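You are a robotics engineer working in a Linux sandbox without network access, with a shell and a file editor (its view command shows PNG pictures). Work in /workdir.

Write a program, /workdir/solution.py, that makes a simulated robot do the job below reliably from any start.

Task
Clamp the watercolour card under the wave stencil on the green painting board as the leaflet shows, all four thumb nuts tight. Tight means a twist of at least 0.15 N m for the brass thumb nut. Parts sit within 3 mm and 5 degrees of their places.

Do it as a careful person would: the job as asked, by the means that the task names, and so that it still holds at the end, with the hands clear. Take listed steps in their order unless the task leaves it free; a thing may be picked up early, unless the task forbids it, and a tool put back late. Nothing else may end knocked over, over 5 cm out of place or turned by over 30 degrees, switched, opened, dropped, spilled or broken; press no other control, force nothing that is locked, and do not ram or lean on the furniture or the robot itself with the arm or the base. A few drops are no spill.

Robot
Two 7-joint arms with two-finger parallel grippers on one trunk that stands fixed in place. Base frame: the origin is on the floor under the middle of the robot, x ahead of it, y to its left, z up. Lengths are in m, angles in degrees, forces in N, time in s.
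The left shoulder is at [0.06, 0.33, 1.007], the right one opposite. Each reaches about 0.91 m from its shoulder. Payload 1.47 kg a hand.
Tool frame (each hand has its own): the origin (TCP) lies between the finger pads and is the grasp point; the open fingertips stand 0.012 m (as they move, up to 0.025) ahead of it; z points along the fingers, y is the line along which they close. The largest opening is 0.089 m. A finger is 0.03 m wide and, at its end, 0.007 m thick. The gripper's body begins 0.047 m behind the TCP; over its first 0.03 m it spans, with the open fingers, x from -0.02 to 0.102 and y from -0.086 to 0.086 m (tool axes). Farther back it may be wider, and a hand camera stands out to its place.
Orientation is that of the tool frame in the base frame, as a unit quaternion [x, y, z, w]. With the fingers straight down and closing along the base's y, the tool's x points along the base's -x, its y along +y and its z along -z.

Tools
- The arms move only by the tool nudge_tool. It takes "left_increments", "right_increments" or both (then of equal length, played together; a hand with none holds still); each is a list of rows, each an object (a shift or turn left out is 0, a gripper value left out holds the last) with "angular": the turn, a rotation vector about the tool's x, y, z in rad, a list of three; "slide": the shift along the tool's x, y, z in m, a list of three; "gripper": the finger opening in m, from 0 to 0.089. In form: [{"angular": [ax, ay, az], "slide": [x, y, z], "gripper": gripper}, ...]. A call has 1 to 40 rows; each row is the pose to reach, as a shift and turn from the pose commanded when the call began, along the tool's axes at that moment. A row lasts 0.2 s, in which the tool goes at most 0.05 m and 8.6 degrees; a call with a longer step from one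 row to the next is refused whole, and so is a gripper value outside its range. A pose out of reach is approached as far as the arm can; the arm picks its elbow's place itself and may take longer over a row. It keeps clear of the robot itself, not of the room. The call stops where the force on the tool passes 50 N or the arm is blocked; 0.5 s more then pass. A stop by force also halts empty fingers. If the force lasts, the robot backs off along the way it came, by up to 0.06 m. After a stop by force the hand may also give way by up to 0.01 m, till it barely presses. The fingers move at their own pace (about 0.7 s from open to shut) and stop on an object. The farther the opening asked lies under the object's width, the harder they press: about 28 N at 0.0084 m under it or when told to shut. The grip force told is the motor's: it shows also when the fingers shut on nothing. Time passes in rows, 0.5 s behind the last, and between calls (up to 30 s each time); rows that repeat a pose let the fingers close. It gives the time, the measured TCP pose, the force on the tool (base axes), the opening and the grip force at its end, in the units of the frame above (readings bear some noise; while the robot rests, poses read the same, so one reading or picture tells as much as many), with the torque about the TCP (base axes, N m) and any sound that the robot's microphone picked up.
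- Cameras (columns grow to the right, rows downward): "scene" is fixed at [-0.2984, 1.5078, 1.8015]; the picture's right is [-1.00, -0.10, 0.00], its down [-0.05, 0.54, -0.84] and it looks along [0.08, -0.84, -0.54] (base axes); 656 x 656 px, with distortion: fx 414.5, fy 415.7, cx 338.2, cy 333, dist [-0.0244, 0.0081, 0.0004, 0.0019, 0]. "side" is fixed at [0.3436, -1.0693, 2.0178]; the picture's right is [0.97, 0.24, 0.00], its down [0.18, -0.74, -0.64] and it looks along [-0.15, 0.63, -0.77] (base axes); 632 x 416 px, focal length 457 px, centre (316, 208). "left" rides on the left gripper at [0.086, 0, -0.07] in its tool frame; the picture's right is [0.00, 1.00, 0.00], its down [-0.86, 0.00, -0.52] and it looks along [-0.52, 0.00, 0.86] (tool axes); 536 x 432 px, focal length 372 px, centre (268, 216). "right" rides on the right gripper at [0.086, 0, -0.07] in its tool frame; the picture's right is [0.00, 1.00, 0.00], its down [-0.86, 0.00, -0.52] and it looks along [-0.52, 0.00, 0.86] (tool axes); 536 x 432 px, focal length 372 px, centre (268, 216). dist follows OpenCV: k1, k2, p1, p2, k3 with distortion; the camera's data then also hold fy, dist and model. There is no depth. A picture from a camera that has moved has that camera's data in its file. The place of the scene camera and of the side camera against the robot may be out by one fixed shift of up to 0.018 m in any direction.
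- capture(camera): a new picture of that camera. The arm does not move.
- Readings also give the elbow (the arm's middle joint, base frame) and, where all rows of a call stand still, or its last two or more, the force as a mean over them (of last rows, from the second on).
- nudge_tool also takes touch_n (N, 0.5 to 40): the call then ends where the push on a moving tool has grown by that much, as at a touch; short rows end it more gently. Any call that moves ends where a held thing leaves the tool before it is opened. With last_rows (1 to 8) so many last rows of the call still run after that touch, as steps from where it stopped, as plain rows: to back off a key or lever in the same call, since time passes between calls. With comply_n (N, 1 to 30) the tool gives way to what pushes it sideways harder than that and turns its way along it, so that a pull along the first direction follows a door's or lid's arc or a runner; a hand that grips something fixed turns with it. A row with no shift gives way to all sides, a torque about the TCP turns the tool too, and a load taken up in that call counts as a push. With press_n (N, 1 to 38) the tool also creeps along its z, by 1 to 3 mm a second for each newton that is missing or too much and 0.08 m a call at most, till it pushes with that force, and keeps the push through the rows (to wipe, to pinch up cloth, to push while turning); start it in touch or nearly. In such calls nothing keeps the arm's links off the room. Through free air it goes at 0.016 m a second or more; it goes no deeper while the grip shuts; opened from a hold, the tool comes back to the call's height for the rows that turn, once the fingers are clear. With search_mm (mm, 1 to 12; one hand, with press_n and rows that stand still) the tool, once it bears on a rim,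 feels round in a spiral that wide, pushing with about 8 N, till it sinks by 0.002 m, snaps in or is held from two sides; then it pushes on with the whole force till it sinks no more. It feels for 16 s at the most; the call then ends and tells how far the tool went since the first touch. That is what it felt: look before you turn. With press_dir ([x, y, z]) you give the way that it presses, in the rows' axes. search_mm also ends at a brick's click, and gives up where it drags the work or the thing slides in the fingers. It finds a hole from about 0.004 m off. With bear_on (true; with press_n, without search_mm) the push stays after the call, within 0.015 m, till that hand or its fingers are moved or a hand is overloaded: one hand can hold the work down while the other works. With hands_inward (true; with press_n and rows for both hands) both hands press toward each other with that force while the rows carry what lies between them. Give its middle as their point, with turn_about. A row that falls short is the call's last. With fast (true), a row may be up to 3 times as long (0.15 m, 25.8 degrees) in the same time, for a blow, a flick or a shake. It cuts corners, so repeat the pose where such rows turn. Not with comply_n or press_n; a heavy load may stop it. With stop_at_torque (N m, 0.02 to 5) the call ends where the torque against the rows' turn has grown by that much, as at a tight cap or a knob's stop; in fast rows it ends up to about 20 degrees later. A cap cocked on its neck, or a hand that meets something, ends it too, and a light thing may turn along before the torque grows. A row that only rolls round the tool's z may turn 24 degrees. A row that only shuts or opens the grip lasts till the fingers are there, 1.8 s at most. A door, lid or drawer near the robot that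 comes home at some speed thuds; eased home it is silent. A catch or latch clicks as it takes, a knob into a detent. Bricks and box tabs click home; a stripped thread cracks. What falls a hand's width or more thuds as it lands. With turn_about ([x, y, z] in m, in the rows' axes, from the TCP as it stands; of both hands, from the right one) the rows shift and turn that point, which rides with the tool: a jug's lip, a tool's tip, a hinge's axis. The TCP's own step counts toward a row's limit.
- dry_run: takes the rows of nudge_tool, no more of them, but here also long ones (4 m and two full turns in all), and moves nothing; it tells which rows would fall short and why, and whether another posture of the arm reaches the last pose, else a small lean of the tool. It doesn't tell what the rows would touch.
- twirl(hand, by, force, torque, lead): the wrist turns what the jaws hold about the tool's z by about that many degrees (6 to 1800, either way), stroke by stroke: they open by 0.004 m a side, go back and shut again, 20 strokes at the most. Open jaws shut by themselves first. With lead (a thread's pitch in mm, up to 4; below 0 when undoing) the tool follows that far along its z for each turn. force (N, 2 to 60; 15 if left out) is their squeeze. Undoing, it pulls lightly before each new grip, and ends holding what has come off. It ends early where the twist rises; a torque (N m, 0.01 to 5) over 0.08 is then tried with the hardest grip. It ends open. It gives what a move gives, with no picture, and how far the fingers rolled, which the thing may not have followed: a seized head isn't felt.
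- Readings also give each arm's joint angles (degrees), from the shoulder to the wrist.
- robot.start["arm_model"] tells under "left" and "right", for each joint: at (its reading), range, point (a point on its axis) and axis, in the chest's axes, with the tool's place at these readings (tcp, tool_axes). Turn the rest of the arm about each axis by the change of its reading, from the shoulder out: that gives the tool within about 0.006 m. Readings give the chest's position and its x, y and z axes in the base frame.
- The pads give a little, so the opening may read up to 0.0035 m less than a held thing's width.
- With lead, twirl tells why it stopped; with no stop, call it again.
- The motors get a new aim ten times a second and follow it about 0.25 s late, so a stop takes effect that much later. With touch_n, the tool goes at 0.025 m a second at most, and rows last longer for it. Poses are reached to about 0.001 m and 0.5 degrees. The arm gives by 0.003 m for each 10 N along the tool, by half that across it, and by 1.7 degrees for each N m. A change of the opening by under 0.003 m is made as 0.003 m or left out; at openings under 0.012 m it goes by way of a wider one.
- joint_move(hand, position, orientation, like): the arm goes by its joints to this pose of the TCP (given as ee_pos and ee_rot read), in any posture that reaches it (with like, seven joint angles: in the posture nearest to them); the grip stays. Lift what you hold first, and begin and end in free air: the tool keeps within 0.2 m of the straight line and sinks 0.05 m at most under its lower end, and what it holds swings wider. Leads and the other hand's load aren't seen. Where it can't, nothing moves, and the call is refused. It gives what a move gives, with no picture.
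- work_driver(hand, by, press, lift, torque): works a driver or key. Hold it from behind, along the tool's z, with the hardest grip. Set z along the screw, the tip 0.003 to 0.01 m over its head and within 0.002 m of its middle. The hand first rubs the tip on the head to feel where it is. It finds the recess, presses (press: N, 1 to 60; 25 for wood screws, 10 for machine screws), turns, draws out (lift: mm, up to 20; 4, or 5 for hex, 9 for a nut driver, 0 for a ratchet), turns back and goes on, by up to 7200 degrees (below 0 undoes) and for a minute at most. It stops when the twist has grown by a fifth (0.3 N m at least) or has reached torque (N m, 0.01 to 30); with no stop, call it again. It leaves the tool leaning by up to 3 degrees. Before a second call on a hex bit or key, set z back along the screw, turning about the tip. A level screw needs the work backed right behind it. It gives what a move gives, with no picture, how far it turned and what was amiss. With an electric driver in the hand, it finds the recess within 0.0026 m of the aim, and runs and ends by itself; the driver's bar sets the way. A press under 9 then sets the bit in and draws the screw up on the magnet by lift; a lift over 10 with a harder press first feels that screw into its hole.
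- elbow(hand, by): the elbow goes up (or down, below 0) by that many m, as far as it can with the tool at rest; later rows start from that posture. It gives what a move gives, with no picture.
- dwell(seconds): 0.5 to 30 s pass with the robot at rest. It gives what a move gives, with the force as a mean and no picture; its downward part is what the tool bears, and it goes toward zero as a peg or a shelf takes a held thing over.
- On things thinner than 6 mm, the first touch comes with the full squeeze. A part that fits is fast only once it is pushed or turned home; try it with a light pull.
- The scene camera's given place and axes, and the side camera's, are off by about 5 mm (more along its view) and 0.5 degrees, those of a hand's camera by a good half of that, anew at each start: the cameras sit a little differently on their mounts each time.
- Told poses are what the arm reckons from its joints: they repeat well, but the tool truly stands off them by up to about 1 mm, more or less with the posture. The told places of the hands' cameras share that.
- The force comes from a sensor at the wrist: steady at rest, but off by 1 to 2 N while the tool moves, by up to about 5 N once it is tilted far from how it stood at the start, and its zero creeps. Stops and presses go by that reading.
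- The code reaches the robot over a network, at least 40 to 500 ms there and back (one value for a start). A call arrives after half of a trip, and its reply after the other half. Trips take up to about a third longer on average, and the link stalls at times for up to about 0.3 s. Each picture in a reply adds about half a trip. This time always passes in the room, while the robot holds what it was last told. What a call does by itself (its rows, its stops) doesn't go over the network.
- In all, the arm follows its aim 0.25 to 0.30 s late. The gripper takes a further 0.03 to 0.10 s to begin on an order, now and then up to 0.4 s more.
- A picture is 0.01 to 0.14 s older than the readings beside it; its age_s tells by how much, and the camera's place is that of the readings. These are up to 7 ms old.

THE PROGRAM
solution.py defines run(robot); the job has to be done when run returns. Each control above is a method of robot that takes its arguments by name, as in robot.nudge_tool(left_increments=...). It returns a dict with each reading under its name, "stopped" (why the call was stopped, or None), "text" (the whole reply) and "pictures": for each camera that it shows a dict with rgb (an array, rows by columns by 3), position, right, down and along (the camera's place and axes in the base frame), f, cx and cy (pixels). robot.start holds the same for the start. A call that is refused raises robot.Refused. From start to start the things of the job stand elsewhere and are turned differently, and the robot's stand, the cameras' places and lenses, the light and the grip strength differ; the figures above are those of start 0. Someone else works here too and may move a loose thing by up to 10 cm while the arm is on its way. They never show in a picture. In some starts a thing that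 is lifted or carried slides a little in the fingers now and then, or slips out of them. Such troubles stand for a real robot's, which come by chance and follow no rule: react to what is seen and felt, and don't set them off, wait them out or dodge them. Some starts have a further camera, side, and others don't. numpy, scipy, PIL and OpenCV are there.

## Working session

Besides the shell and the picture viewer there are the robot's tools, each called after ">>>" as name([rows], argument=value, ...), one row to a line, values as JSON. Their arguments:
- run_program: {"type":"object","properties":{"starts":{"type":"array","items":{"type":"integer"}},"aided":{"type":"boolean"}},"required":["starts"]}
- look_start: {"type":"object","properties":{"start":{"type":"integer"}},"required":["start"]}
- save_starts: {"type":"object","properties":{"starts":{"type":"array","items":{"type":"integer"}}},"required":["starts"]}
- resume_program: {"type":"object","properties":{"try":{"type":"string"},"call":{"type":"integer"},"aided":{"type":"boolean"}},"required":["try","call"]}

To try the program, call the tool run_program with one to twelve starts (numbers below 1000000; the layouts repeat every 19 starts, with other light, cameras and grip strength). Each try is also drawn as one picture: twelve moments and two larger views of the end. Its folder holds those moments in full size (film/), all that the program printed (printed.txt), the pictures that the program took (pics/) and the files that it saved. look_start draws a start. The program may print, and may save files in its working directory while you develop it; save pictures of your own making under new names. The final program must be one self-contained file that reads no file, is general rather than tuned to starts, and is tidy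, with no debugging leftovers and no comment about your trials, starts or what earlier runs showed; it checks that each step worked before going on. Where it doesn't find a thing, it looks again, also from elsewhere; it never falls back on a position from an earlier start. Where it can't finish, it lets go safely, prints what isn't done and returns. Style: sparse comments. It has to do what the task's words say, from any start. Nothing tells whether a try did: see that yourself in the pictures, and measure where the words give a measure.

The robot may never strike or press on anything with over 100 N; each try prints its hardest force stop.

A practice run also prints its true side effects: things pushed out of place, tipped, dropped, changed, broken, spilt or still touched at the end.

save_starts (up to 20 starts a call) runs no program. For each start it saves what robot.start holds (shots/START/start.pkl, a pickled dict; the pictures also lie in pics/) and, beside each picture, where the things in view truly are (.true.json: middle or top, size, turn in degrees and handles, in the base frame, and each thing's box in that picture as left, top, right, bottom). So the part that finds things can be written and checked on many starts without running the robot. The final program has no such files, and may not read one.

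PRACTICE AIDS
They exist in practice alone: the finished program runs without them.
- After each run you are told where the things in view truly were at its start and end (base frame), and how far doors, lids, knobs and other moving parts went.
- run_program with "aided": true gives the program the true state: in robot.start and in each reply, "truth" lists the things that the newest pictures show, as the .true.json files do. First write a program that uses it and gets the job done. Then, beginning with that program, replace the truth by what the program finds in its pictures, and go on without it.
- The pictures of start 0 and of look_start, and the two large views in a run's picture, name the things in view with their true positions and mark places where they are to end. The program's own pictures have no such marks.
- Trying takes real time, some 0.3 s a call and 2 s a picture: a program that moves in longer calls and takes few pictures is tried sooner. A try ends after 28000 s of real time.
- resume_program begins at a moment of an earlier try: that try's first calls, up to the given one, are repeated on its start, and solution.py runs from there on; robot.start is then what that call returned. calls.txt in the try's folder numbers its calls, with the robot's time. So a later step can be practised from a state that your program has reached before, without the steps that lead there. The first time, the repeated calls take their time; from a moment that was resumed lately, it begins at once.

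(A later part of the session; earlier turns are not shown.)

```bash
cd /workdir && cat src/scene.py src/plan.py src/dev.py src/exp3.py; cat tools/lg tools/resume
```

```text
TABLE = 0.74
WORK_AREA = ((0.33, -0.65), (1.0, 0.6))
LEAST_SCORE = {NUT: 0.33, BAR: 0.36, STENCIL: 0.4, CARD: 0.4}


def best(things):
    return max(things, key=lambda thing: thing.score, default=None)


def around(point, reach):
    return point[:2] - reach, point[:2] + reach


class Scene:
    """What stands where; fitted parts are kept in the board's frame."""

    def __init__(self):
        self.board = None
        self.fixtures, self.loose, self.fitted = {}, [], []

    def on_board(self, part):
        return part.moved(self.board.p, self.board.R)

    def things(self):
        board = [self.board, *map(self.on_board, self.fitted)] if self.board else []
        return [*self.fixtures.values(), *self.loose, *board]

    def clearance(self, points, skip=None):
        """The least distance to anything, for each set of points."""
        gap = points[..., 2] - TABLE
        for thing in self.things():
            if thing is not skip:
                gap = np.minimum(gap, thing.distance(points))
        return gap.min(-1)

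    def support(self, points):
        """The height of the flat top under each point."""
        height = np.full(len(points), TABLE)
        for base in self.things():
            if base.shape in (PLATE, REST, BOARD, STENCIL):
                for centre, half, rounded in base.shape.solids:
                    over = (np.abs(base.local(points) - centre)[:, :2] < half[:2]).all(1) & (not rounded)
                    height[over] = height[over].clip(base.p[2] + centre[2] + half[2])
        return height

    def lies_level(self, thing):
        """Whether the thing's middle is borne by the highest top under it."""
        core = thing.middle + 0.002 * np.array([X, -X, Y, -Y])
        return self.support(core).min() >= self.support(thing.outline).max() - 0.001

    def settle(self, guess, views):
        """The way of lying that fits the pictures best."""
        shape = guess.shape
        level = Thing(shape, at_height(guess.p, self.support(guess.p[None])[0]), guess.R)
        if shape is STENCIL:
            return refine(refine(level, views, (0.003, 0.003, 0.003, 0, 0, 2)), views,
                          (0.001, 0.001, 0.002, 1, 1, 0.5), (1.5, 1.0))
        level = refine(level, views, (0.003, 0.003, 0, 0, 0, 2 * (shape is not NUT)))
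        ways, blurs = [level], (1.5, 1.0)
        raised = Thing(shape, at_height(level.p, self.support(level.outline).min() + 0.005), level.R)
        if not self.lies_level(level):
            spread = (0.002, 0.002, 0.002, 10, 10, 0) if shape is NUT else (0.002, 0.002, 0.003, 3, 6, 1.5)
            ways = [refine(raised, views, spread, prior=0.005)]
        if shape is BAR and best(ways).score < 0.6:
            for roll in (-33, 33):
                rolled = raised.turned(turn(level.R[:, 1], roll))
                ways.append(refine(rolled, views, (0.003, 0.002, 0.002, 2, 6, 1.5), prior=0.004))
        if shape is NUT:
            others = [refine(level.turned(turn(X, 180)), views, (0.002, 0.002, 0, 0, 0, 0), blurs)]
            face = at_height(level.p, self.support(level.outline).min() + 0.016)
            for R in (turn(heading(a), 45) for a in range(0, 360, 45) if best(ways).score < 0.6):
                tipped = Thing(NUT, face - 0.014 * R[:, 2], R)
                others.append(refine(tipped, views, (0.002, 0.002, 0.0015, 9, 9, 0), blurs, 0.004))
            odd = [way for way in others if 30 < way.tilt < 62 or way.tilt > 170]
            ways += [way for way in odd if way.score > ways[0].score + 0.02 * self.lies_level(level)]
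        return best(ways)

    def find(self, shape, views, area, count, heights=(0.004,)):
        """Up to count things of this shape that are not yet fitted, the clearest first."""
        leaflet, found = self.fixtures.get(LEAFLET), []
        for guess in [g for h in heights for g in proposals(shape, views, TABLE + h, area, count + 3)]:
            if not leaflet or leaflet.distance(guess.p) > 0:
                thing = self.settle(guess, views)
                beside = thing.middle + 0.02 * np.array([heading(a) for a in range(0, 360, 30)])
                alone = shape is not NUT or colour_share(thing, views, beside) < 0.25
                if thing.score > LEAST_SCORE[shape] and colour_share(thing, views) > 0.3 and alone:
                    found.append(thing)
        kept = [self.on_board(part) for part in self.fitted if part.shape is shape]
        taken = len(kept)
        for thing in sorted(found, key=lambda thing: -thing.score):
            if all(other.distance(thing.middle) > 0.006 for other in kept):
                thing.views = seen_in(thing, views)
                kept.append(thing)
        return kept[taken:taken + count]

    def find_board(self, views, calibrate=False):
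        guesses = [refine(g, views, (0.003, 0.003, 0, 0, 0, 2)) for g in proposals(BOARD, views, TABLE, WORK_AREA, 2)]
        if not guesses:
            return False
        guess, options = best(guesses), []
        for yaw in (guess.yaw, guess.yaw + 90):
            if self.board:
                yaw = self.board.yaw + wrap(yaw - self.board.yaw, 180)
            options.append(fit_board(Thing(BOARD, guess.p, turn(UP, yaw)), views, (10, 5, 3, 2), calibrate))
        board = best(options)
        if board.score > 0.4:
            self.board = board
        return board.score > 0.4

    def find_fixtures(self, views):
        for foot in proposals(LEAFLET_FOOT, views, TABLE, ((self.board.p[0], -0.6), (1.1, 0.6)), 1):
            if foot.score > 0.2:
                self.fixtures[LEAFLET] = Thing(LEAFLET, foot.p, foot.R @ turn(X, LEAFLET_SLOPE))
        spread = (0.002, 0.002, 0, 0, 0, 1.5)
        rests = []
        for guess in proposals(REST, views, TABLE, WORK_AREA, 3):
            guess = refine(guess, views, spread, (1.5,))
            for rest in (guess, guess.turned(turn(UP, 180))):
                card = Thing(STANDING_CARD, rest.world(SLOT), rest.R)
                card = refine(card, views, (0.003, 0.002, 0, 2, 0, 0.7), prior=0.01)
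                bare = colour_share(rest, views, rest.world(patch((-0.07, 0, 0.07), (0.06, 0.068), 0.008)))
                rests.append((card.score * rest.score * bare, rest, card))
        self.fixtures.pop(STANDING_CARD, None)
        if rests:
            _, rest, card = max(rests, key=lambda entry: entry[0])
            if card.score > 0.28 and not self.fitted:
                self.fixtures.update({REST: rest, STANDING_CARD: card})
        plates = [refine(g, views, spread, (1.5,)) for g in proposals(PLATE, views, TABLE, WORK_AREA, 4)]
        plate = best(p for p in plates if REST not in self.fixtures or self.fixtures[REST].distance(p.p) > 0.05)
        if plate and plate.score > 0.45:
            self.fixtures[PLATE] = plate


HOVER = 0.06
STUD_REACH = 0.71
TURN_RADIUS = 0.12

# height and width of the gripped band, the fingertips' depth past it, turns about the part, shifts along the pads
GRIPS = {
    NUT: (0.0095, 0.025, 0.007, range(0, 360, 10), (0, 0.004, 0.008)),
    BAR: (0.005, 0.018, 0.0032, (90, 270), (0, 0.015, 0.03, 0.045)),
    STENCIL: (0.012, 0.016, 0.0075, range(0, 360, 15), (0,)),
}
# extra opening, room to spare beside the fingers, cost
MARGINS = ((0.018, 0.003, 0), (0.012, 0.002, 1), (0.008, 0.0005, 3))

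Grasp = namedtuple("Grasp", "arm p R opening cost")


def tool_for(held, goal):
    """The tool pose that brings a held thing to the goal."""
    R = goal.R @ held.R.T
    return goal.p - R @ held.p, R


def hand_at(p, R, points):
    return p[..., None, :] + points @ np.swapaxes(R, -1, -2)


def reaches(arm, p, R, *offsets):
    return all(arm.posture(p + offset, R) is not None for offset in (0, *offsets))


def stud_distance(arm, stud):
    return np.linalg.norm((stud - arm.shoulder)[..., :2], axis=-1)


def grip_poses(part, square):
    """Tool poses on a part with their costs; square ones hold a nut as it is screwed on."""
    height, _, depth, yaws, shifts = GRIPS[part.shape]
    frames = [(part.R, 0)]
    if part.shape is BAR and abs(part.R[2, 0]) > 0.1 and not square:
        frames.append((swivel(part.R[:, 0], unit(at_height(part.R[:, 0], 0))) @ part.R, 1))
    leans = np.arange(-30, 31, 10) if part.tilt < 25 or part.shape is not NUT else np.arange(-60, 61, 10)
    if part.shape is NUT and square:
        leans, shifts = [0], shifts[:2]
    steps = np.array([(side * shift, rise, 0.7 * i + 500 * rise) for i, shift in enumerate(shifts)
                      for side in {1, -1 if shift else 1} for rise in (0, 0.002, 0.004, 0.006)])
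    places, turns, costs = [], [], []
    for frame, extra in frames:
        if frame[2, 2] < -0.5:
            frame = frame @ turn(Y, 180)
        for yaw, lean in product(yaws, leans):
            R = frame @ tool_down(yaw, lean)
            tilt = np.degrees(np.arccos(min(-R[2, 2], 1)))
            corner = 0 if part.shape is NUT else 0.015 * abs(np.tan(np.radians(lean)))
            along = frame @ heading(yaw) if part.shape is BAR else R[:, 0]
            tips = steps[:, :1] * along + (depth - corner - steps[:, 1:2] - fingertip(0.02)) * R[:, 2]
            if tilt < 42:
                places.append(part.world(height * UP) + tips)
                turns += [R] * len(steps)
                costs.append(steps[:, 2] + extra + (tilt / 15) ** 2 + abs(lean) / 20)
    if not places:
        return np.zeros((0, 3)), np.zeros((0, 3, 3)), np.zeros(0)
    return np.concatenate(places), np.array(turns), np.concatenate(costs)


def seat_pose(scene, arm, held, seat):
    """The tool pose that puts the held part on its seat, or None."""
    goal = scene.on_board(seat)
    if held.shape is NUT:
        R = tool_down(bearing(goal.p - arm.shoulder) - 25)
        square = held.R[2, 2] < -np.cos(np.radians(9)) and stud_distance(arm, goal.p) < STUD_REACH + 0.003
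        return (goal.p - R @ held.p, R) if square else None
    width = GRIPS[held.shape][1]
    hand = hand_points(width, width + 0.012)
    poses = [tool_for(held, way) for way in (goal, goal.turned(turn(UP, 180)))]
    for p, R in sorted(poses, key=lambda pose: angle(arm.R.T @ pose[1]) - 3000 * min(arm.slack(*pose), 0.06)):
        if R[2, 2] < -0.75 and arm.slack(p + 0.04 * UP, R) > 0.008 and reaches(arm, p, R, 0.04 * UP):
            if scene.clearance(hand_at(p + 0.002 * UP, R, hand)) > 0.0015:
                return p, R
    return None


def plan_grasp(scene, arms, part, seat=None, avoid=()):
    """The cheapest grasp with room for the hand; given a seat, one that can also put the part there."""
    places, turns, costs = grip_poses(part, seat is not None)
    width, options = GRIPS[part.shape][1], []
    for arm in arms:
        slack = np.minimum(arm.slack(places, turns), arm.slack(places - HOVER * turns[..., 2], turns))
        extra = angle(arm.R.T @ turns) / 250 + (slack < 0.015) + 3 * np.linalg.norm(part.p - arm.shoulder)
        for R in avoid:
            extra += 4 * (angle(R.T @ turns) < 25)
        options += [(costs[i] + extra[i] + price, i, arm, width + gap, pad)
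                    for i in np.flatnonzero(slack > 0.007) for gap, pad, price in MARGINS]
    if part.shape is NUT and seat is not None:
        options = [o for o in options if stud_distance(o[2], scene.on_board(seat).p) < STUD_REACH]
    hands = {width + gap: hand_points(width, width + gap, pad) for gap, pad, _ in MARGINS}
    options.sort(key=lambda option: option[0])
    for start in range(0, min(len(options), 9000), 150):
        batch = options[start:start + 150]
        points = np.array([hand_at(places[i], turns[i], hands[opening]) for _, i, _, opening, _ in batch])
        for (cost, i, arm, opening, _), gap in zip(batch, scene.clearance(points, part)):
            p, R = places[i], turns[i]
            if gap > 0.0012 and (seat is None or seat_pose(scene, arm, part.seen_from(p, R), seat)):
                if reaches(arm, p, R, -HOVER * R[:, 2]):
                    return Grasp(arm, p, R, opening, cost)
    return None


def choose_part(scene, arms, parts, seat):
    """The handiest part, and its seat unless it is better laid flat and taken anew first."""
    options = []
    for part, (goal, price) in product(parts, ((seat, 0), (None, 4))):
        plan = plan_grasp(scene, arms, part, goal)
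        if plan:
            options.append((plan.cost + price + 30 * max(0, 0.5 - part.score), part, goal))
    return min(options, key=lambda option: option[0])[1:] if options else (None, None)


def free_spots(scene, shape):
    """Level places on the fitted stencil and on the parts' plate that have room for a part."""
    bases = [(scene.on_board(part), 0.04, 0.05) for part in scene.fitted if part.shape is STENCIL]
    bases += [(scene.fixtures[PLATE], 0.055, 0.055)] if PLATE in scene.fixtures else []
    for base, dx, dy in bases:
        for x, y, yaw in product((-dx, 0, dx), (-dy, 0, dy), (0, 90) if shape is BAR else (0,)):
            spot = Thing(shape, base.world([x, y, base.shape.size[2]]), turn(UP, base.yaw + yaw))
            top = spot.outline[spot.outline[:, 2] > spot.p[2] + 0.009]
            if np.ptp(scene.support(top)) < 0.001 and scene.clearance(top) > 0.006:
                yield spot


def plan_set_down(scene, arm, spot):
    """The tool pose that lays the held part most nearly flat on the spot: (cost, p, R) or None."""
    held, options = arm.held, []
    hand = hand_points(arm.width, arm.width + 0.012, 0.002)
    yaws = range(0, 360, 30) if held.shape is NUT else (0, 180)
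    for yaw, share in product(yaws, (0, 0.3, 0.6)):
        R = tool_for(held, spot.turned(turn(UP, yaw)))[1]
        R = swivel(R[:, 2], -UP, share) @ R
        part, fingers = held.moved(np.zeros(3), R), hand @ R.T
        bottom = part.outline[:, 2].min()
        drop = max(0, bottom - fingers[:, 2].min() + 0.001)
        p = at_height(spot.p - part.middle, spot.p[2] - bottom + drop)
        if R[2, 2] < -0.7 and arm.slack(p + 0.04 * UP, R) > 0.008:
            options.append((part.tilt / 10 + 500 * drop + angle(arm.R.T @ R) / 250, p, R))
    for cost, p, R in sorted(options, key=lambda option: option[0]):
        if scene.clearance(hand_at(p + 0.001 * UP, R, hand)) > 0.0015 and reaches(arm, p, R, 0.04 * UP):
            return cost, p, R
    return None


def plan_drag(scene, arms):
    """The shortest shift of the board that lets a hand turn above every stud."""
    board, leaflet = scene.board, scene.fixtures.get(LEAFLET)
    shifts = plan_grid((-0.15, -0.1), (0.0201, 0.1001), 0, 0.005).reshape(-1, 3).round(4)
    studs = board.world(STUDS) + shifts[:, None]
    spare = np.where(shifts.any(1), 0.008, 0)
    fine = np.min([stud_distance(arm, studs) for arm in arms], 0).max(1) < STUD_REACH - 0.002 - spare
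    if leaflet:
        rim = [TURN_RADIUS * heading(a) + 0.105 * UP for a in range(0, 360, 20)]
        fine &= leaflet.distance(studs[:, :, None] + rim).min((1, 2)) > 0.004 + spare
    outline = np.concatenate([board.outline - z * UP for z in (0.006, 0.014)])
    cost = np.linalg.norm(shifts, axis=1)
    for thing in [*scene.fixtures.values(), *scene.loose]:
        gaps = np.min([thing.distance(outline + share * shifts[:, None]).min(1) for share in (0.5, 1)], 0)
        cost += (gaps < min(0.006, thing.distance(outline).min() - 0.001)) * (0.1 - 10 * gaps.clip(None, 0))
    return shifts[fine][cost[fine].argmin()] if fine.any() else None


def plan_card_lay(scene, arm):
    """The tool pose that stands the held card's far edge in the recess, leaning over it, or None."""
    options = []
    for side, flip, slope in product((-1, 1), (-1, 1), (35, 42)):
        way = side * scene.board.R[:, 0]
        z = way * np.cos(np.radians(slope)) - UP * np.sin(np.radians(slope))
        x = flip * scene.board.R[:, 1]
        R = np.column_stack([x, np.cross(z, x), z])
        held = arm.held.moved(np.zeros(3), R)
        p = scene.board.world(0.018 * UP) + 0.055 * way - held.p
        q = arm.posture(p, R)
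        if q is not None and reaches(arm, p, R, 0.05 * UP) and arm.slack(p + 0.05 * UP, R) > 0.008:
            gap = scene.clearance(hand_at(p, R, hand_points(0.002, 0.07)))
            if gap > 0.001:
                options.append((slope / 3 + np.abs(q - arm.q).max() / 100 - 300 * min(gap, 0.006), p, R))
    return sorted(options, key=lambda option: option[0])


import builtins as _b, time as _t, pickle as _pk, traceback as _tb, functools as _ft
_log=open('log.txt','w')
def log(*a): _b.print(*a,file=_log,flush=True)
np.set_printoptions(suppress=True,linewidth=220,precision=4)
_SN={id(v):k for k,v in list(globals().items()) if isinstance(v,Shape)}
def _r(x):
    if isinstance(x,Thing): return f"<{_SN[id(x.shape)]} {(x.p*1e3).round(1)} y{x.yaw:.1f} t{x.tilt:.1f} s{x.score:.2f}>"
    if isinstance(x,Arm): return x.hand
    if isinstance(x,Grasp): return f"G({x.arm.hand} {(x.p*1e3).round(1)} {_r(x.R)} o{x.opening:.3f} c{x.cost:.1f})"
    if isinstance(x,np.ndarray): return f"R(y{bearing(-x[:,0]):.0f} t{np.degrees(np.arccos(min(1,-x[2,2]))):.0f})" if x.ndim==2 else str((x*1e3).round(1))
    if isinstance(x,(tuple,list)): return '('+' '.join(map(_r,x))+')'
    if isinstance(x,(View,Scene,Job)): return ''
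    if isinstance(x,float): return f'{x:.4g}'
    return str(x)[:60]
_now=[0]; _depth=[0]; _calls=[0]; _shots=[]; _T={}
def _wrap(owner,name,after=None):
    f=getattr(owner,name) if owner else globals()[name]
    @_ft.wraps(f)
    def g(*a,**k):
        if owner is Job and not after: log(f"{_now[0]:.0f}#{_calls[0]}"+' '*_depth[0],'>',name,_r(a[1:]))
        _depth[0]+=1
        try: r=f(*a,**k)
        except Exception as e:
            log(f"{_now[0]:.0f}#{_calls[0]}"+' '*_depth[0],'!',name,type(e).__name__,str(e)[:200],'line',_tb.extract_tb(e.__traceback__)[-1].lineno); raise
        finally: _depth[0]-=1
        if after:
            s=after(r,*a,**k)
            if s is not None: log(f"{_now[0]:.0f}#{_calls[0]}"+' '*_depth[0],'=',name,s)
        return r
    setattr(owner,name,g) if owner else globals().__setitem__(name,g)
def _st(s): return f"{s.hand} {(s.p*1e3).round(1)} {_r(s.R)} F{s.force.round(1)} w{s.width*1e3:.1f} J3 {s.q[2]:.0f} J7 {s.q[6]:.0f} {(s.reply['stopped'] or '')[:70]} {s.reply.get('sound','') or ''}"
for n in 'calibrate survey take_card draw_rest_nearer lay_card fit_part pick_up set_down lower_over_studs start_thread tighten finish'.split():
    if hasattr(Job,n): _wrap(Job,n)
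_wrap(Job,'take_stock',lambda r,s,*a:'\n      '.join(map(_r,s.scene.things())))
_wrap(Job,'refit_board',lambda r,s,*a:_r(s.scene.board))
_wrap(Job,'refit_part',lambda r,s,p,v:_r(p)+f' {rating(p,[v]):.2f}')
_wrap(Job,'refit_held',lambda r,s,a,v:_r(a.held)+' pitch %.1f'%np.degrees(np.arcsin(a.held.R[0,2])))
_wrap(Job,'note_hold',lambda r,s,a,p:f"{r} {_r(a.held)} w{a.width*1e3:.1f}")
_wrap(Job,'see_card',lambda r,*a:_r(r))
_wrap(Job,'check_seated',lambda r,*a:_r(r))
_wrap(Job,'line_up',lambda r,s,a,seat:_r(r)+' '+_st(a))
_wrap(None,'choose_part',lambda r,*a:None)
_wrap(None,'plan_drag',lambda r,*a:_r(r) if r is None or r.any() else None)
_wrap(Arm,'rows',lambda r,s,rows,**k:f"{list(k)} {_st(s)}" if k or r or s.reply.get('sound') else None)
_wrap(Arm,'swing',lambda r,s,*a:_st(s) if r or s.reply.get('sound') else None)
_look=Job.look
def _keep(s,arm):
    held=arm.held; v=_look(s,arm); _shots.append(dict(call=_calls[0],hand=arm.hand,p=arm.p,R=arm.R,width=arm.width,mount=arm.mount,grey=arm.grey,
        held=held and (_SN[id(held.shape)],held.p,held.R),pic=s.robot.pic)); return v
Job.look=_keep
class _Robot:
    def __init__(s,r): s.r=r; s.start=r.start; s.Refused=r.Refused
    def __getattr__(s,n):
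        f=getattr(s.r,n)
        def g(**k):
            _calls[0]+=1
            if n=='twirl' and _QUICK: return dict(s.last,stopped='torque asked')
            try: r=f(**k)
            except s.Refused as e: log('REFUSED',n,str(e)[:300]); raise
            if n=='capture': s.pic=r['pictures'][k['camera']]
            else: s.last=r
            _now[0]=r.get('time_s',_now[0])
            if n=='twirl': log('   twirl',k,{q:r.get(q) for q in('fingers rolled','strokes','stopped','sound')},r[k['hand']+'_ee_pos'],r[k['hand']+'_moment'])
            for t in r.get('truth',[]):
                if 'tilt' not in t: continue
                key=(t['name'],tuple(t['centre']),t['tilt'])
                if key not in _T:
                    _T[key]=1
                    if _now[0]>150: log('      truth',t['name'][:14],t['centre'],t['yaw'],t['tilt'])
            return r
        return g
_states={}; _STATE=None; _EXP=None
def _pt(t): return t and (_SN[id(t.shape)],t.p,t.R,t.score)
def _ut(t): return t and Thing(globals()[t[0]],*t[1:])
def _save(j):
    sc=j.scene; st=j.robot.r.start
    _states[_calls[0]]=dict(model=j.model,board=_pt(sc.board),fix=[_pt(t) for t in sc.fixtures.values()],loose=[_pt(t) for t in sc.loose],fitted=[SEATS.index(t) for t in sc.fitted],
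        arms=[(a.mount,a.grey,_pt(a.held)) for a in j.arms],card=j.card_laid,surveys=j.surveys)
_init=Job.__init__
def _init2(j,robot):
    if _STATE: robot.start=dict(robot.dwell(seconds=0.5),**_STATE['model'])
    j.model={k:robot.start[k] for k in('arm_model','chest position')}
    _init(j,robot)
    if _STATE:
        S=_STATE; sc=j.scene; sc.board=_ut(S['board']); sc.fixtures={t.shape:t for t in map(_ut,S['fix'])}; sc.loose=list(map(_ut,S['loose'])); sc.fitted=[SEATS[i] for i in S['fitted']]
        for a,(m,g,h) in zip(j.arms,S['arms']): a.mount,a.grey,a.held=m,g,_ut(h)
        j.card_laid,j.surveys=S['card'],S['surveys']; j.calibrate=lambda:None
    if _EXP: j.work=lambda:_EXP(j)
Job.__init__=_init2
def _saving(name):
    f=getattr(Job,name)
    def g(j,*a,**k): _save(j); return f(j,*a,**k)
    g.__name__=name; setattr(Job,name,g)
for n in('fit_card','lay_card','see_card','fit_part','line_up','survey'): _saving(n)
_run=run
def run(robot):
    t=_t.process_time()
    try: _run(_Robot(robot))
    except Exception: log(_tb.format_exc()); _b.print('CRASH',_tb.format_exc()[-120:])
    log('end',_now[0],'cpu',_t.process_time()-t); _pk.dump(_shots,open('shots.pkl','wb')); _pk.dump(_states,open('states.pkl','wb'))
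def _EXP(j):
    j.calibrate(); j.fit_card(); sc=j.scene; arm=j.arms[1]
    def drag(d,force,spin=0):
        card=sc.on_board(j.see_card(arm)); R=tool_down(sc.board.yaw+wrap(-90-sc.board.yaw,180)); arm.grip(0)
        p=card.middle+(fingertip(0)+.001)*UP
        j.travel(arm,p+.03*UP,R); arm.slide(p+.005*UP,R); arm.slide(p-.004*UP,R,step=.001,touch_n=2)
        s=arm.R.T@sc.board.R@np.array(d); n=12
        arm.rows([{}]*4+[{'slide':(s*k/n).tolist(),'angular':[0,0,np.radians(spin)*k/n]} for k in range(1,n+1)]+[{'slide':s.tolist(),'angular':[0,0,np.radians(spin)]}]*2,press_n=force)
        arm.slide(arm.p+.04*UP); arm.grip(.089); log('dragged',d,force,spin)
    drag([.007,0,0],2); drag([0,.006,0],2); drag([-.007,-.006,0],4,0); drag([0,0,0],3,5); j.see_card(arm)
#!/bin/bash
# lg run_dir [from_time] : compact log
awk -v t=${2:-0} '{ if (match($0,/^[0-9]+#/)) now=substr($0,1,RLENGTH-1)+0; if (now>=t) print }' /workdir/runs/$1/log.txt | grep -v "truth\|= plan_grasp" | sed 's/stopped in row \([0-9]*\) ([a-z]* hand): /r\1 /; s/the force on the tool changed.*/TOUCH/; s/  */ /g' | cut -c1-${3:-170}
#!/usr/bin/env python3
# resume run call : append the saved state to solution.py
import sys,pickle,base64
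S=pickle.load(open(f'/workdir/runs/{sys.argv[1]}/states.pkl','rb'))
if len(sys.argv)<3: print(list(S)); sys.exit()
open('/workdir/solution.py','a').write("import base64\n_STATE=_pk.loads(base64.b64decode(%r))\n"%base64.b64encode(pickle.dumps(S[int(sys.argv[2])])))
```

View /workdir/start0/pics/000_side.png

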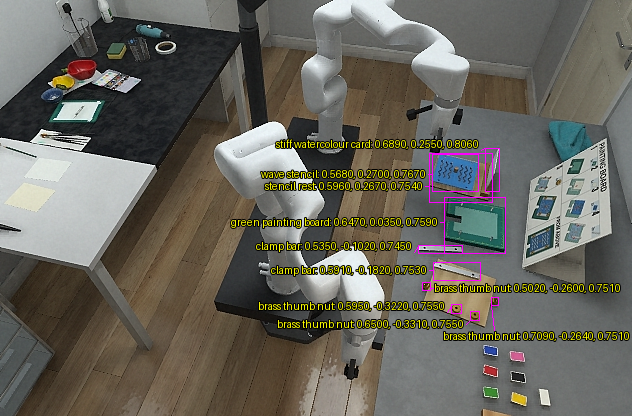

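```bash
cd /workdir && ls view | head -80; ls runs/018_start13 runs/018_start13/pics | head -40; cat runs/018_start13/printed.txt | head; tools/lg 018_start13 0 | head -120
```

```text
a.png
b.png
b0.png
b1.png
cal.pkl
layouts.png
t1.txt
runs/018_start13:
calls.txt
film
film.png
log.txt
pics
printed.txt
shots.pkl
solution.py

runs/018_start13/pics:
000_left.json
000_left.png
000_right.json
000_right.png
000_scene.json
000_scene.png
000_side.json
000_side.png
005_right.json
005_right.png
007_right.json
007_right.png
009_right.json
009_right.png
012_right.json
012_right.png
014_right.json
014_right.png
019_left.json
019_left.png
022_left.json
022_left.png
024_left.json
024_left.png
026_left.json
026_left.png
031_right.json
031_right.png
034_right.json
solution.py:356: RuntimeWarning: invalid value encountered in arccos
  return np.degrees(np.arccos(min(self.R[2, 2], 1)))
Stopped: a part could not be found or fitted. Not fitted: .
0#0 > calibrate ()
72#36 = take_stock <LEAFLET [812.1 100. 740. ] y-97.5 t63.0 s0.00>
 <REST [602. 226.6 740. ] y-89.9 t0.0 s0.55>
 <PLATE [ 601.2 -265.1 740. ] y90.0 t0.0 s0.68>
 <STANDING_CARD [690.4 226.2 752.2] y-89.7 t4.7 s0.43>
 <STENCIL [572.8 226.4 756. ] y90.1 t0.4 s0.77>
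 <BAR [ 593.6 -177.2 747.1] y119.1 t2.0 s0.65>
 <BAR [ 482.4 -252.3 745.7] y83.3 t5.1 s0.58>
 <NUT [ 715.4 -301.2 740. ] y0.0 t0.0 s0.70>
 <NUT [ 634. -384.6 740. ] y0.0 t0.0 s0.69>
 <NUT [ 559.2 -375.6 740. ] y0.0 t0.0 s0.67>
 <NUT [ 642.5 -333. 748. ] y0.0 t0.0 s0.64>
 <BOARD [532.1 -3.5 740. ] y104.5 t0.0 s0.92>
72#36 > take_card ()
105#40 = rows ['touch_n'] left [691.8 226.2 868.2] R(y90 t0) F[0.1 0.2 0.3] w39.6 J3 1 J7 -80 
110#43 > lay_card (left)
114#45 = refit_board <BOARD [532.1 -3.4 740. ] y104.6 t0.0 s0.82>
122#48 = rows ['touch_n'] left [522.7 35.8 825.7] R(y15 t55) F[ 0.2 -0.2 1.6] w2.4 J3 0 J7 129 r6 TOUCH
134#55 = refit_board <BOARD [532.3 -3.6 740. ] y104.6 t0.0 s0.88>
134#55 = see_card <CARD [-4.2 -0.7 17.6] y0.4 t1.4 s0.85>
134#55 > fit_part (<STENCIL [ 0. 0. 18.] y0.0 t0.0 s0.00>)
134#55 > pick_up (<STENCIL [572.8 226.4 756. ] y90.1 t0.4 s0.77> <STENCIL [ 0. 0. 18.] y0.0 t0.0 s0.00>)
137#58 = refit_part <STENCIL [573.1 226.1 756.1] y90.1 t0.0 s0.84> 0.84
146#60 = rows ['touch_n'] left [573.6 225.8 785.7] R(y45 t0) F[0.4 0.2 0.4] w34.0 J3 2 J7 -123 
148#61 = note_hold True <STENCIL [ 0.2 -0. 29.8] y135.4 t180.0 s0.84> w15.6
149#63 = refit_held <STENCIL [ 0. -0.3 30.8] y135.5 t179.4 s0.66> pitch -0.6
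151#65 = refit_held <STENCIL [ 1.3 -1.5 33. ] y135.2 t179.4 s0.65> pitch -0.6
154#67 = line_up ([531.5 -2. 791. ] R(y60 t1)) left [532. -2.4 814.2] R(y60 t1) F[ 0.4 0.1 -0.3] w15.6 J3 2 J7 -83 
154#67 > lower_over_studs (left <STENCIL [ 0. 0. 18.] y0.0 t0.0 s0.00> [531.5 -2. 791. ] R(y60 t1))
160#68 = rows ['touch_n'] left [531.7 -2.4 792.4] R(y60 t1) F[ 0.6 -0.1 0.6] w15.6 J3 2 J7 -83 r26 TOUCH
167#72 = refit_board <BOARD [532.3 -3.4 740. ] y104.6 t0.0 s0.80>
167#72 = check_seated True
167#72 > fit_part (<BAR [-68. 0. 20.] y0.0 t0.0 s0.00>)
167#72 > pick_up (<BAR [ 482.4 -252.3 745.7] y83.3 t5.1 s0.58> <BAR [-68. 0. 20.] y0.0 t0.0 s0.00>)
176#76 = refit_part <BAR [ 482.3 -252.5 745.3] y83.4 t4.9 s0.65> 0.77
185#78 = rows ['touch_n'] right [ 480.9 -251.6 772.6] R(y174 t5) F[ 0.2 0.2 -0.2] w36.0 J3 -1 J7 25 
186#79 = note_hold True <BAR [-0.7 -0. 27.5] y-90.0 t179.8 s0.65> w18.0
188#81 = refit_held <BAR [-0.5 0.1 27.4] y-89.9 t179.8 s0.70> pitch -0.2
190#83 = refit_held <BAR [-0.1 0.5 28.7] y-89.9 t179.2 s0.75> pitch -0.8
190#83 = refit_board <BOARD [532.3 -5. 740. ] y104.4 t0.0 s0.60>
193#85 = line_up ([549.7 -70.3 788.7] R(y-165 t1)) right [549.6 -69.9 809.7] R(y-165 t1) F[ 0.1 0.1 -1. ] w18.0 J3 1 J7 13 
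193#85 > lower_over_studs (right <BAR [-68. 0. 20.] y0.0 t0.0 s0.00> [549.7 -70.3 788.7] R(y-165 t1))
198#86 = rows ['touch_n'] right [550. -69.8 791. ] R(y-165 t1) F[ 0. -0.1 0.7] w18.0 J3 1 J7 13 r23 TOUCH
215#87 = rows ['press_n', 'search_mm', 'press_dir'] right [545.9 -73.9 787.6] R(y-167 t1) F[0.5 1.1 3.7] w18.0 J3 1 J7 14 
219#90 = refit_board <BOARD [530.7 -8.5 740. ] y102.8 t0.0 s0.77>
219#90 = check_seated True
219#90 > fit_part (<BAR [68. 0. 20.] y0.0 t0.0 s0.00>)
219#90 > pick_up (<BAR [ 593.6 -177.2 747.1] y119.1 t2.0 s0.65> <BAR [68. 0. 20.] y0.0 t0.0 s0.00>)
223#93 = refit_part <BAR [ 593.5 -177.2 747.1] y119.2 t2.3 s0.67> 0.75
234#95 = rows ['touch_n'] right [ 593.5 -175.9 776.7] R(y-151 t2) F[ 0. 0. -0.3] w36.0 J3 0 J7 -10 
236#96 = note_hold True <BAR [-0.1 -0. 29. ] y-90.0 t180.0 s0.67> w18.0
238#98 = refit_held <BAR [-0. 0.1 28.1] y-89.9 t179.4 s0.62> pitch -0.6
240#100 = refit_held <BAR [-0.5 -0.5 27.8] y-90.0 t179.5 s0.76> pitch -0.5
240#100 = refit_board <BOARD [530.5 -8.4 740. ] y102.8 t0.0 s0.59>
242#102 = line_up ([516.3 57.6 787.8] R(y-167 t0)) right [515.9 57.4 808.6] R(y-167 t1) F[ 0. 0.2 -1.2] w18.0 J3 2 J7 28 
242#102 > lower_over_studs (right <BAR [68. 0. 20.] y0.0 t0.0 s0.00> [516.3 57.6 787.8] R(y-167 t0))
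248#103 = rows ['touch_n'] right [516.8 58.2 788.2] R(y-167 t0) F[ 0.2 0.1 -0.2] w18.0 J3 1 J7 28 r24 TOUCH
250#106 = refit_board <BOARD [530.3 -8.5 740. ] y102.8 t0.0 s0.74>
250#106 = check_seated True
250#106 > fit_part (<NUT [-68. -52. 30.] y0.0 t0.0 s0.00>)
250#106 > pick_up (<NUT [ 642.5 -333. 748. ] y0.0 t0.0 s0.64> <NUT [-68. -52. 30.] y0.0 t0.0 s0.00>)
257#109 = refit_part <NUT [ 643.1 -333. 748. ] y0.0 t0.0 s0.65> 0.65
263#111 = rows ['touch_n'] right [ 643. -333.7 775.7] R(y-170 t0) F[-0.1 0.1 -0.4] w43.2 J3 -0 J7 -10 
265#112 = note_hold True <NUT [ 0.3 -0. 27.9] y90.0 t179.8 s0.65> w26.0
266#114 = refit_held <NUT [ 0.6 0. 28.3] y90.0 t177.8 s0.58> pitch -2.2
270#116 = refit_held <NUT [ 0.2 -0.2 27.8] y90.0 t177.9 s0.55> pitch -2.1
270#116 = refit_board <BOARD [530.5 -8.5 740. ] y102.7 t0.0 s0.65>
273#118 = line_up ([596.4 -63.2 797.8] R(y1 t0)) right [596.2 -63.3 809.1] R(y2 t0) F[ 0.2 0.1 -0.8] w26.0 J3 0 J7 -156 
273#118 > start_thread (right <NUT [-68. -52. 30.] y0.0 t0.0 s0.00> [596.4 -63.2 797.8] R(y1 t0))
275#119 = rows ['touch_n'] right [595.8 -63.3 803.2] R(y1 t0) F[-0.3 0. -0.8] w25.6 J3 -0 J7 -155 r7 TOUCH
281#120 = rows ['press_n', 'search_mm', 'press_dir'] right [595.8 -63.4 802. ] R(y0 t0) F[-0.5 -0.3 -0.1] w25.2 J3 -0 J7 -153 r5 it sank and bears again, or is held fro 
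289#121 = rows ['press_n', 'turn_about'] right [595.9 -63.2 800.9] R(y64 t0) F[-0.2 -0.3 2.3] w24.8 J3 -47 J7 119 
291#122 = rows ['touch_n'] right [595.9 -63.2 800.9] R(y64 t0) F[ 0.2 -0.1 -0.7] w24.8 J3 -47 J7 119 r5 TOUCH
294#125 > tighten (right <NUT [-68. -52. 30.] y0.0 t0.0 s0.00>)
297#129 = refit_board <BOARD [530.5 -9.2 740. ] y102.7 t0.0 s0.64>
297#129 = check_seated True
297#129 > fit_part (<NUT [-68. 52. 30.] y0.0 t0.0 s0.00>)
297#129 > pick_up (<NUT [ 559.2 -375.6 740. ] y0.0 t0.0 s0.67> <NUT [-68. 52. 30.] y0.0 t0.0 s0.00>)
302#132 = refit_part <NUT [ 559. -376.1 740. ] y-0.0 t0.0 s0.69> 0.69
308#134 = rows ['touch_n'] right [ 559.5 -376.4 768.2] R(y90 t0) F[ 0.3 -0.1 -0.5] w42.8 J3 -1 J7 84 
310#135 = note_hold True <NUT [-0.4 -0. 28. ] y90.0 t179.8 s0.69> w25.6
312#137 = refit_held <NUT [-0.2 -0.4 28.8] y90.0 t179.2 s0.61> pitch 0.8
317#139 = refit_held <NUT [-0.2 -0.2 28.3] y90.0 t178.6 s0.56> pitch -1.4
317#139 = refit_board <BOARD [530.3 -8.9 740. ] y102.7 t0.0 s0.58>
320#141 = line_up ([494.3 -86.5 798.3] R(y4 t0)) right [494.3 -87.2 809.5] R(y4 t0) F[ 0.2 0.1 -1.1] w24.8 J3 3 J7 -153 
320#141 > start_thread (right <NUT [-68. 52. 30.] y0.0 t0.0 s0.00> [494.3 -86.5 798.3] R(y4 t0))
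322#142 = rows ['touch_n'] right [493.6 -86.4 804.1] R(y4 t0) F[ 0.2 0.4 -1.9] w24.8 J3 3 J7 -153 r7 TOUCH
328#143 = rows ['press_n', 'search_mm', 'press_dir'] right [492.1 -87.8 804. ] R(y3 t1) F[-3. -1.9 1.4] w24.8 J3 4 J7 -152 r5 it sank and bears again, or is held fro 
337#144 = rows ['press_n', 'turn_about'] right [492.4 -88.4 802.5] R(y67 t0) F[-4.7 -2.8 2. ] w24.8 J3 -39 J7 126 
338#145 = rows ['touch_n'] right [492.4 -88.4 802.5] R(y67 t1) F[-2.1 -1.9 0.1] w24.8 J3 -39 J7 126 r5 TOUCH
342#148 > tighten (right <NUT [-68. 52. 30.] y0.0 t0.0 s0.00>)
345#152 = refit_board <BOARD [529.3 -10.6 740. ] y102.5 t0.0 s0.64>
345#152 = check_seated True
345#152 > fit_part (<NUT [ 68. -52. 30.] y0.0 t0.0 s0.00>)
345#152 > pick_up (<NUT [ 634. -384.6 740. ] y0.0 t0.0 s0.69> <NUT [ 68. -52. 30.] y0.0 t0.0 s0.00>)
350#155 = refit_part <NUT [ 633.6 -385.3 740. ] y0.0 t0.0 s0.75> 0.75
356#157 = rows ['touch_n'] right [ 634.1 -385.3 768.7] R(y70 t0) F[ 0. 0.2 -0.5] w42.8 J3 -1 J7 104 
358#158 = note_hold True <NUT [ 0.2 -0. 28.7] y90.0 t180.0 s0.75> w25.6
359#160 = refit_held <NUT [ 0.3 -0.7 28.9] y90.0 t179.3 s0.54> pitch 0.7
368#164 = refit_held <NUT [ 0.5 -0.8 28.8] y90.0 t178.9 s0.60> pitch -1.1
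368#164 = refit_board <BOARD [529.3 -10.4 740. ] y102.5 t0.0 s0.66>
370#166 = line_up ([565.7 68.1 798.8] R(y13 t0)) right [564.9 68.2 809.9] R(y13 t0) F[ 0. 0. -0.8] w25.6 J3 3 J7 -154 
370#166 > start_thread (right <NUT [ 68. -52. 30.] y0.0 t0.0 s0.00> [565.7 68.1 798.8] R(y13 t0))
373#167 = rows ['touch_n'] right [565.7 68.3 804.4] R(y13 t0) F[-0.2 -0.4 -0.5] w24.8 J3 3 J7 -154 r7 TOUCH
390#168 = rows ['press_n', 'search_mm', 'press_dir'] right [562.2 63.1 802.8] R(y11 t0) F[-4.5 -3.1 9.1] w24.8 J3 4 J7 -151 
398#169 = rows ['press_n', 'turn_about'] right [561. 64.1 801.6] R(y75 t0) F[0.3 3. 1.6] w24.8 J3 -42 J7 123 
399#170 = rows ['touch_n'] right [561. 64.1 801.6] R(y75 t0) F[ 0.9 3.1 -0.9] w24.8 J3 -42 J7 123 r4 TOUCH
403#173 > tighten (right <NUT [ 68. -52. 30.] y0.0 t0.0 s0.00>)
406#177 = refit_board <BOARD [526.4 -15.8 740. ] y103.5 t0.0 s0.71>
406#177 = check_seated True
406#177 > fit_part (<NUT [68. 52. 30.] y0.0 t0.0 s0.00>)
406#177 > pick_up (<NUT [ 715.4 -301.2 740. ] y0.0 t0.0 s0.70> <NUT [68. 52. 30.] y0.0 t0.0 s0.00>)
412#180 = refit_part <NUT [ 715.4 -301.5 740. ] y0.0 t0.0 s0.67> 0.67
418#182 = rows ['touch_n'] right [ 715.1 -301.5 767.3] R(y-180 t0) F[ 0.1 0. -0.2] w42.8 J3 -0 J7 2 
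420#183 = note_hold True <NUT [ 0.3 -0. 27.2] y90.0 tnan s0.67> w24.8
421#185 = refit_held <NUT [ 0.9 -0. 26.5] y90.0 t178.2 s0.59> pitch -1.8
429#189 = refit_held <NUT [ 0.8 -0.1 26. ] y90.0 t178.0 s0.65> pitch -2.0
429#189 = refit_board <BOARD [526. -15.5 740. ] y103.5 t0.0 s0.58>
432#191 = line_up ([460.3 38.8 796. ] R(y18 t0)) right [460.7 39.1 807.5] R(y17 t0) F[ 0.3 0. -0.8] w24.8 J3 4 J7 -153 
432#191 > start_thread (right <NUT [68. 52. 30.] y0.0 t0.0 s0.00> [460.3 38.8 796. ] R(y18 t0))
```

```bash
cd /workdir && ls runs/002_start2/pics runs/003_start2/pics runs/004_start2/pics | grep png | tr '\n' ' '; cat tools/mont.py; cat runs/003_start2/solution.py | head -60
```

```text
000_left.png 000_right.png 000_scene.png 000_side.png 010_left.png 000_left.png 000_right.png 000_scene.png 000_side.png 002_left.png 006_left.png 010_left.png 015_left.png 020_left.png 025_left.png 030_left.png 035_left.png 037_left.png 041_left.png 043_left.png 045_right.png 048_right.png 050_right.png 000_left.png 000_right.png 000_scene.png 000_side.png 059_right.png import sys,cv2,numpy as np
def mont(files,cols,out,scale=1.0,labels=None):
    ims=[cv2.imread(f) if isinstance(f,str) else f for f in files]
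    if scale!=1: ims=[cv2.resize(i,None,fx=scale,fy=scale,interpolation=cv2.INTER_CUBIC if scale>1 else cv2.INTER_AREA) for i in ims]
    h=max(i.shape[0] for i in ims); w=max(i.shape[1] for i in ims)
    rows=(len(ims)+cols-1)//cols
    M=np.zeros((rows*h,cols*w,3),np.uint8)
    for k,i in enumerate(ims):
        r,c=divmod(k,cols); M[r*h:r*h+i.shape[0],c*w:c*w+i.shape[1]]=i
        lab=labels[k] if labels else (files[k][-28:] if isinstance(files[k],str) else str(k))
        cv2.putText(M,lab,(c*w+3,r*h+14),cv2.FONT_HERSHEY_SIMPLEX,0.45,(0,255,255),1)
    cv2.imwrite(out,M)
if __name__=='__main__':
    mont(sys.argv[4:],int(sys.argv[2]),sys.argv[1],float(sys.argv[3]))
import numpy as np, time, pickle
from scipy.spatial.transform import Rotation as Rot
def down(yaw=0.0, pitch=0.0):
    R0=np.array([[-1,0,0],[0,1,0],[0,0,-1.0]])
    return Rot.from_euler('z',yaw,degrees=True).as_matrix()@Rot.from_euler('y',-pitch,degrees=True).as_matrix()@R0
class Arm:
    def __init__(s,robot,hand):
        s.r=robot; s.h=hand; s.last=robot.start
        s.p=np.array(robot.start[hand+'_ee_pos']); s.R=Rot.from_quat(robot.start[hand+'_ee_rot']).as_matrix()
    def upd(s,rep):
        s.last=rep
        s.mp=np.array(rep[s.h+'_ee_pos']); s.mR=Rot.from_quat(rep[s.h+'_ee_rot']).as_matrix()
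    def go(s,p,R=None,grip=None,step=0.04,astep=7,hold=0,**kw):
        R=s.R if R is None else R
        d=s.R.T@(np.array(p)-s.p); a=Rot.from_matrix(s.R.T@R).as_rotvec()
        n=max(1,int(np.ceil(max(np.linalg.norm(d)/step,np.degrees(np.linalg.norm(a))/astep))))
        rows=[dict(slide=list(d*k/n),angular=list(a*k/n)) for k in list(range(1,n+1))+[n]*hold]
        if grip is not None:
            for r in rows: r['gripper']=grip
        rep=s.r.nudge_tool(**{s.h+'_increments':rows},**kw)
        s.upd(rep)
        if rep['stopped']: s.p,s.R=s.mp,s.mR; print('stopped',rep['stopped'])
        else: s.p,s.R=np.array(p,float),R
        return rep
def run(robot):
    L=Arm(robot,'left'); Rr=Arm(robot,'right')
    rep=L.go([0.60,0.1,1.05],down(0,25),hold=2)
    robot.capture(camera='left')
    for y in (0.22,0.1,-0.02):
      for z,x in ((0.97,0.80),(0.89,0.76)):
        rep=L.go([x-0.05,y,z+0.03],down(0,25))
        rep=L.go([x,y,z],down(0,25),hold=2)
        robot.capture(camera='left')
        rep=L.go([x-0.05,y,z+0.03],down(0,25))
    L.go([0.6,0,1.0],down(0,0))
    L.go([0.55,-0.02,0.85],down(0,-20),hold=2); robot.capture(camera='left')
    L.go([0.55,-0.02,0.82],down(0,20),hold=2); robot.capture(camera='left')
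    L.go([0.5,0.1,0.95],down(0,0))
    L.go([0.55,0.225,0.85],down(0,0),hold=2); robot.capture(camera='left')
    L.go([0.62,0.225,0.88],down(0,20),hold=2); robot.capture(camera='left')
    Rr.go([0.5,-0.28,0.79],down(0,0),hold=2); robot.capture(camera='right')
    Rr.go([0.5,-0.364,0.79],down(0,30),hold=2); robot.capture(camera='right')
    Rr.go([0.6,-0.22,0.80],down(0,0),hold=2); robot.capture(camera='right')
```

```bash
cd /workdir && python3 tools/mont.py view/a.png 3 1.0 runs/003_start2/pics/0{06,15,25,10,20,30}_left.png
```

```text
(no output)
```

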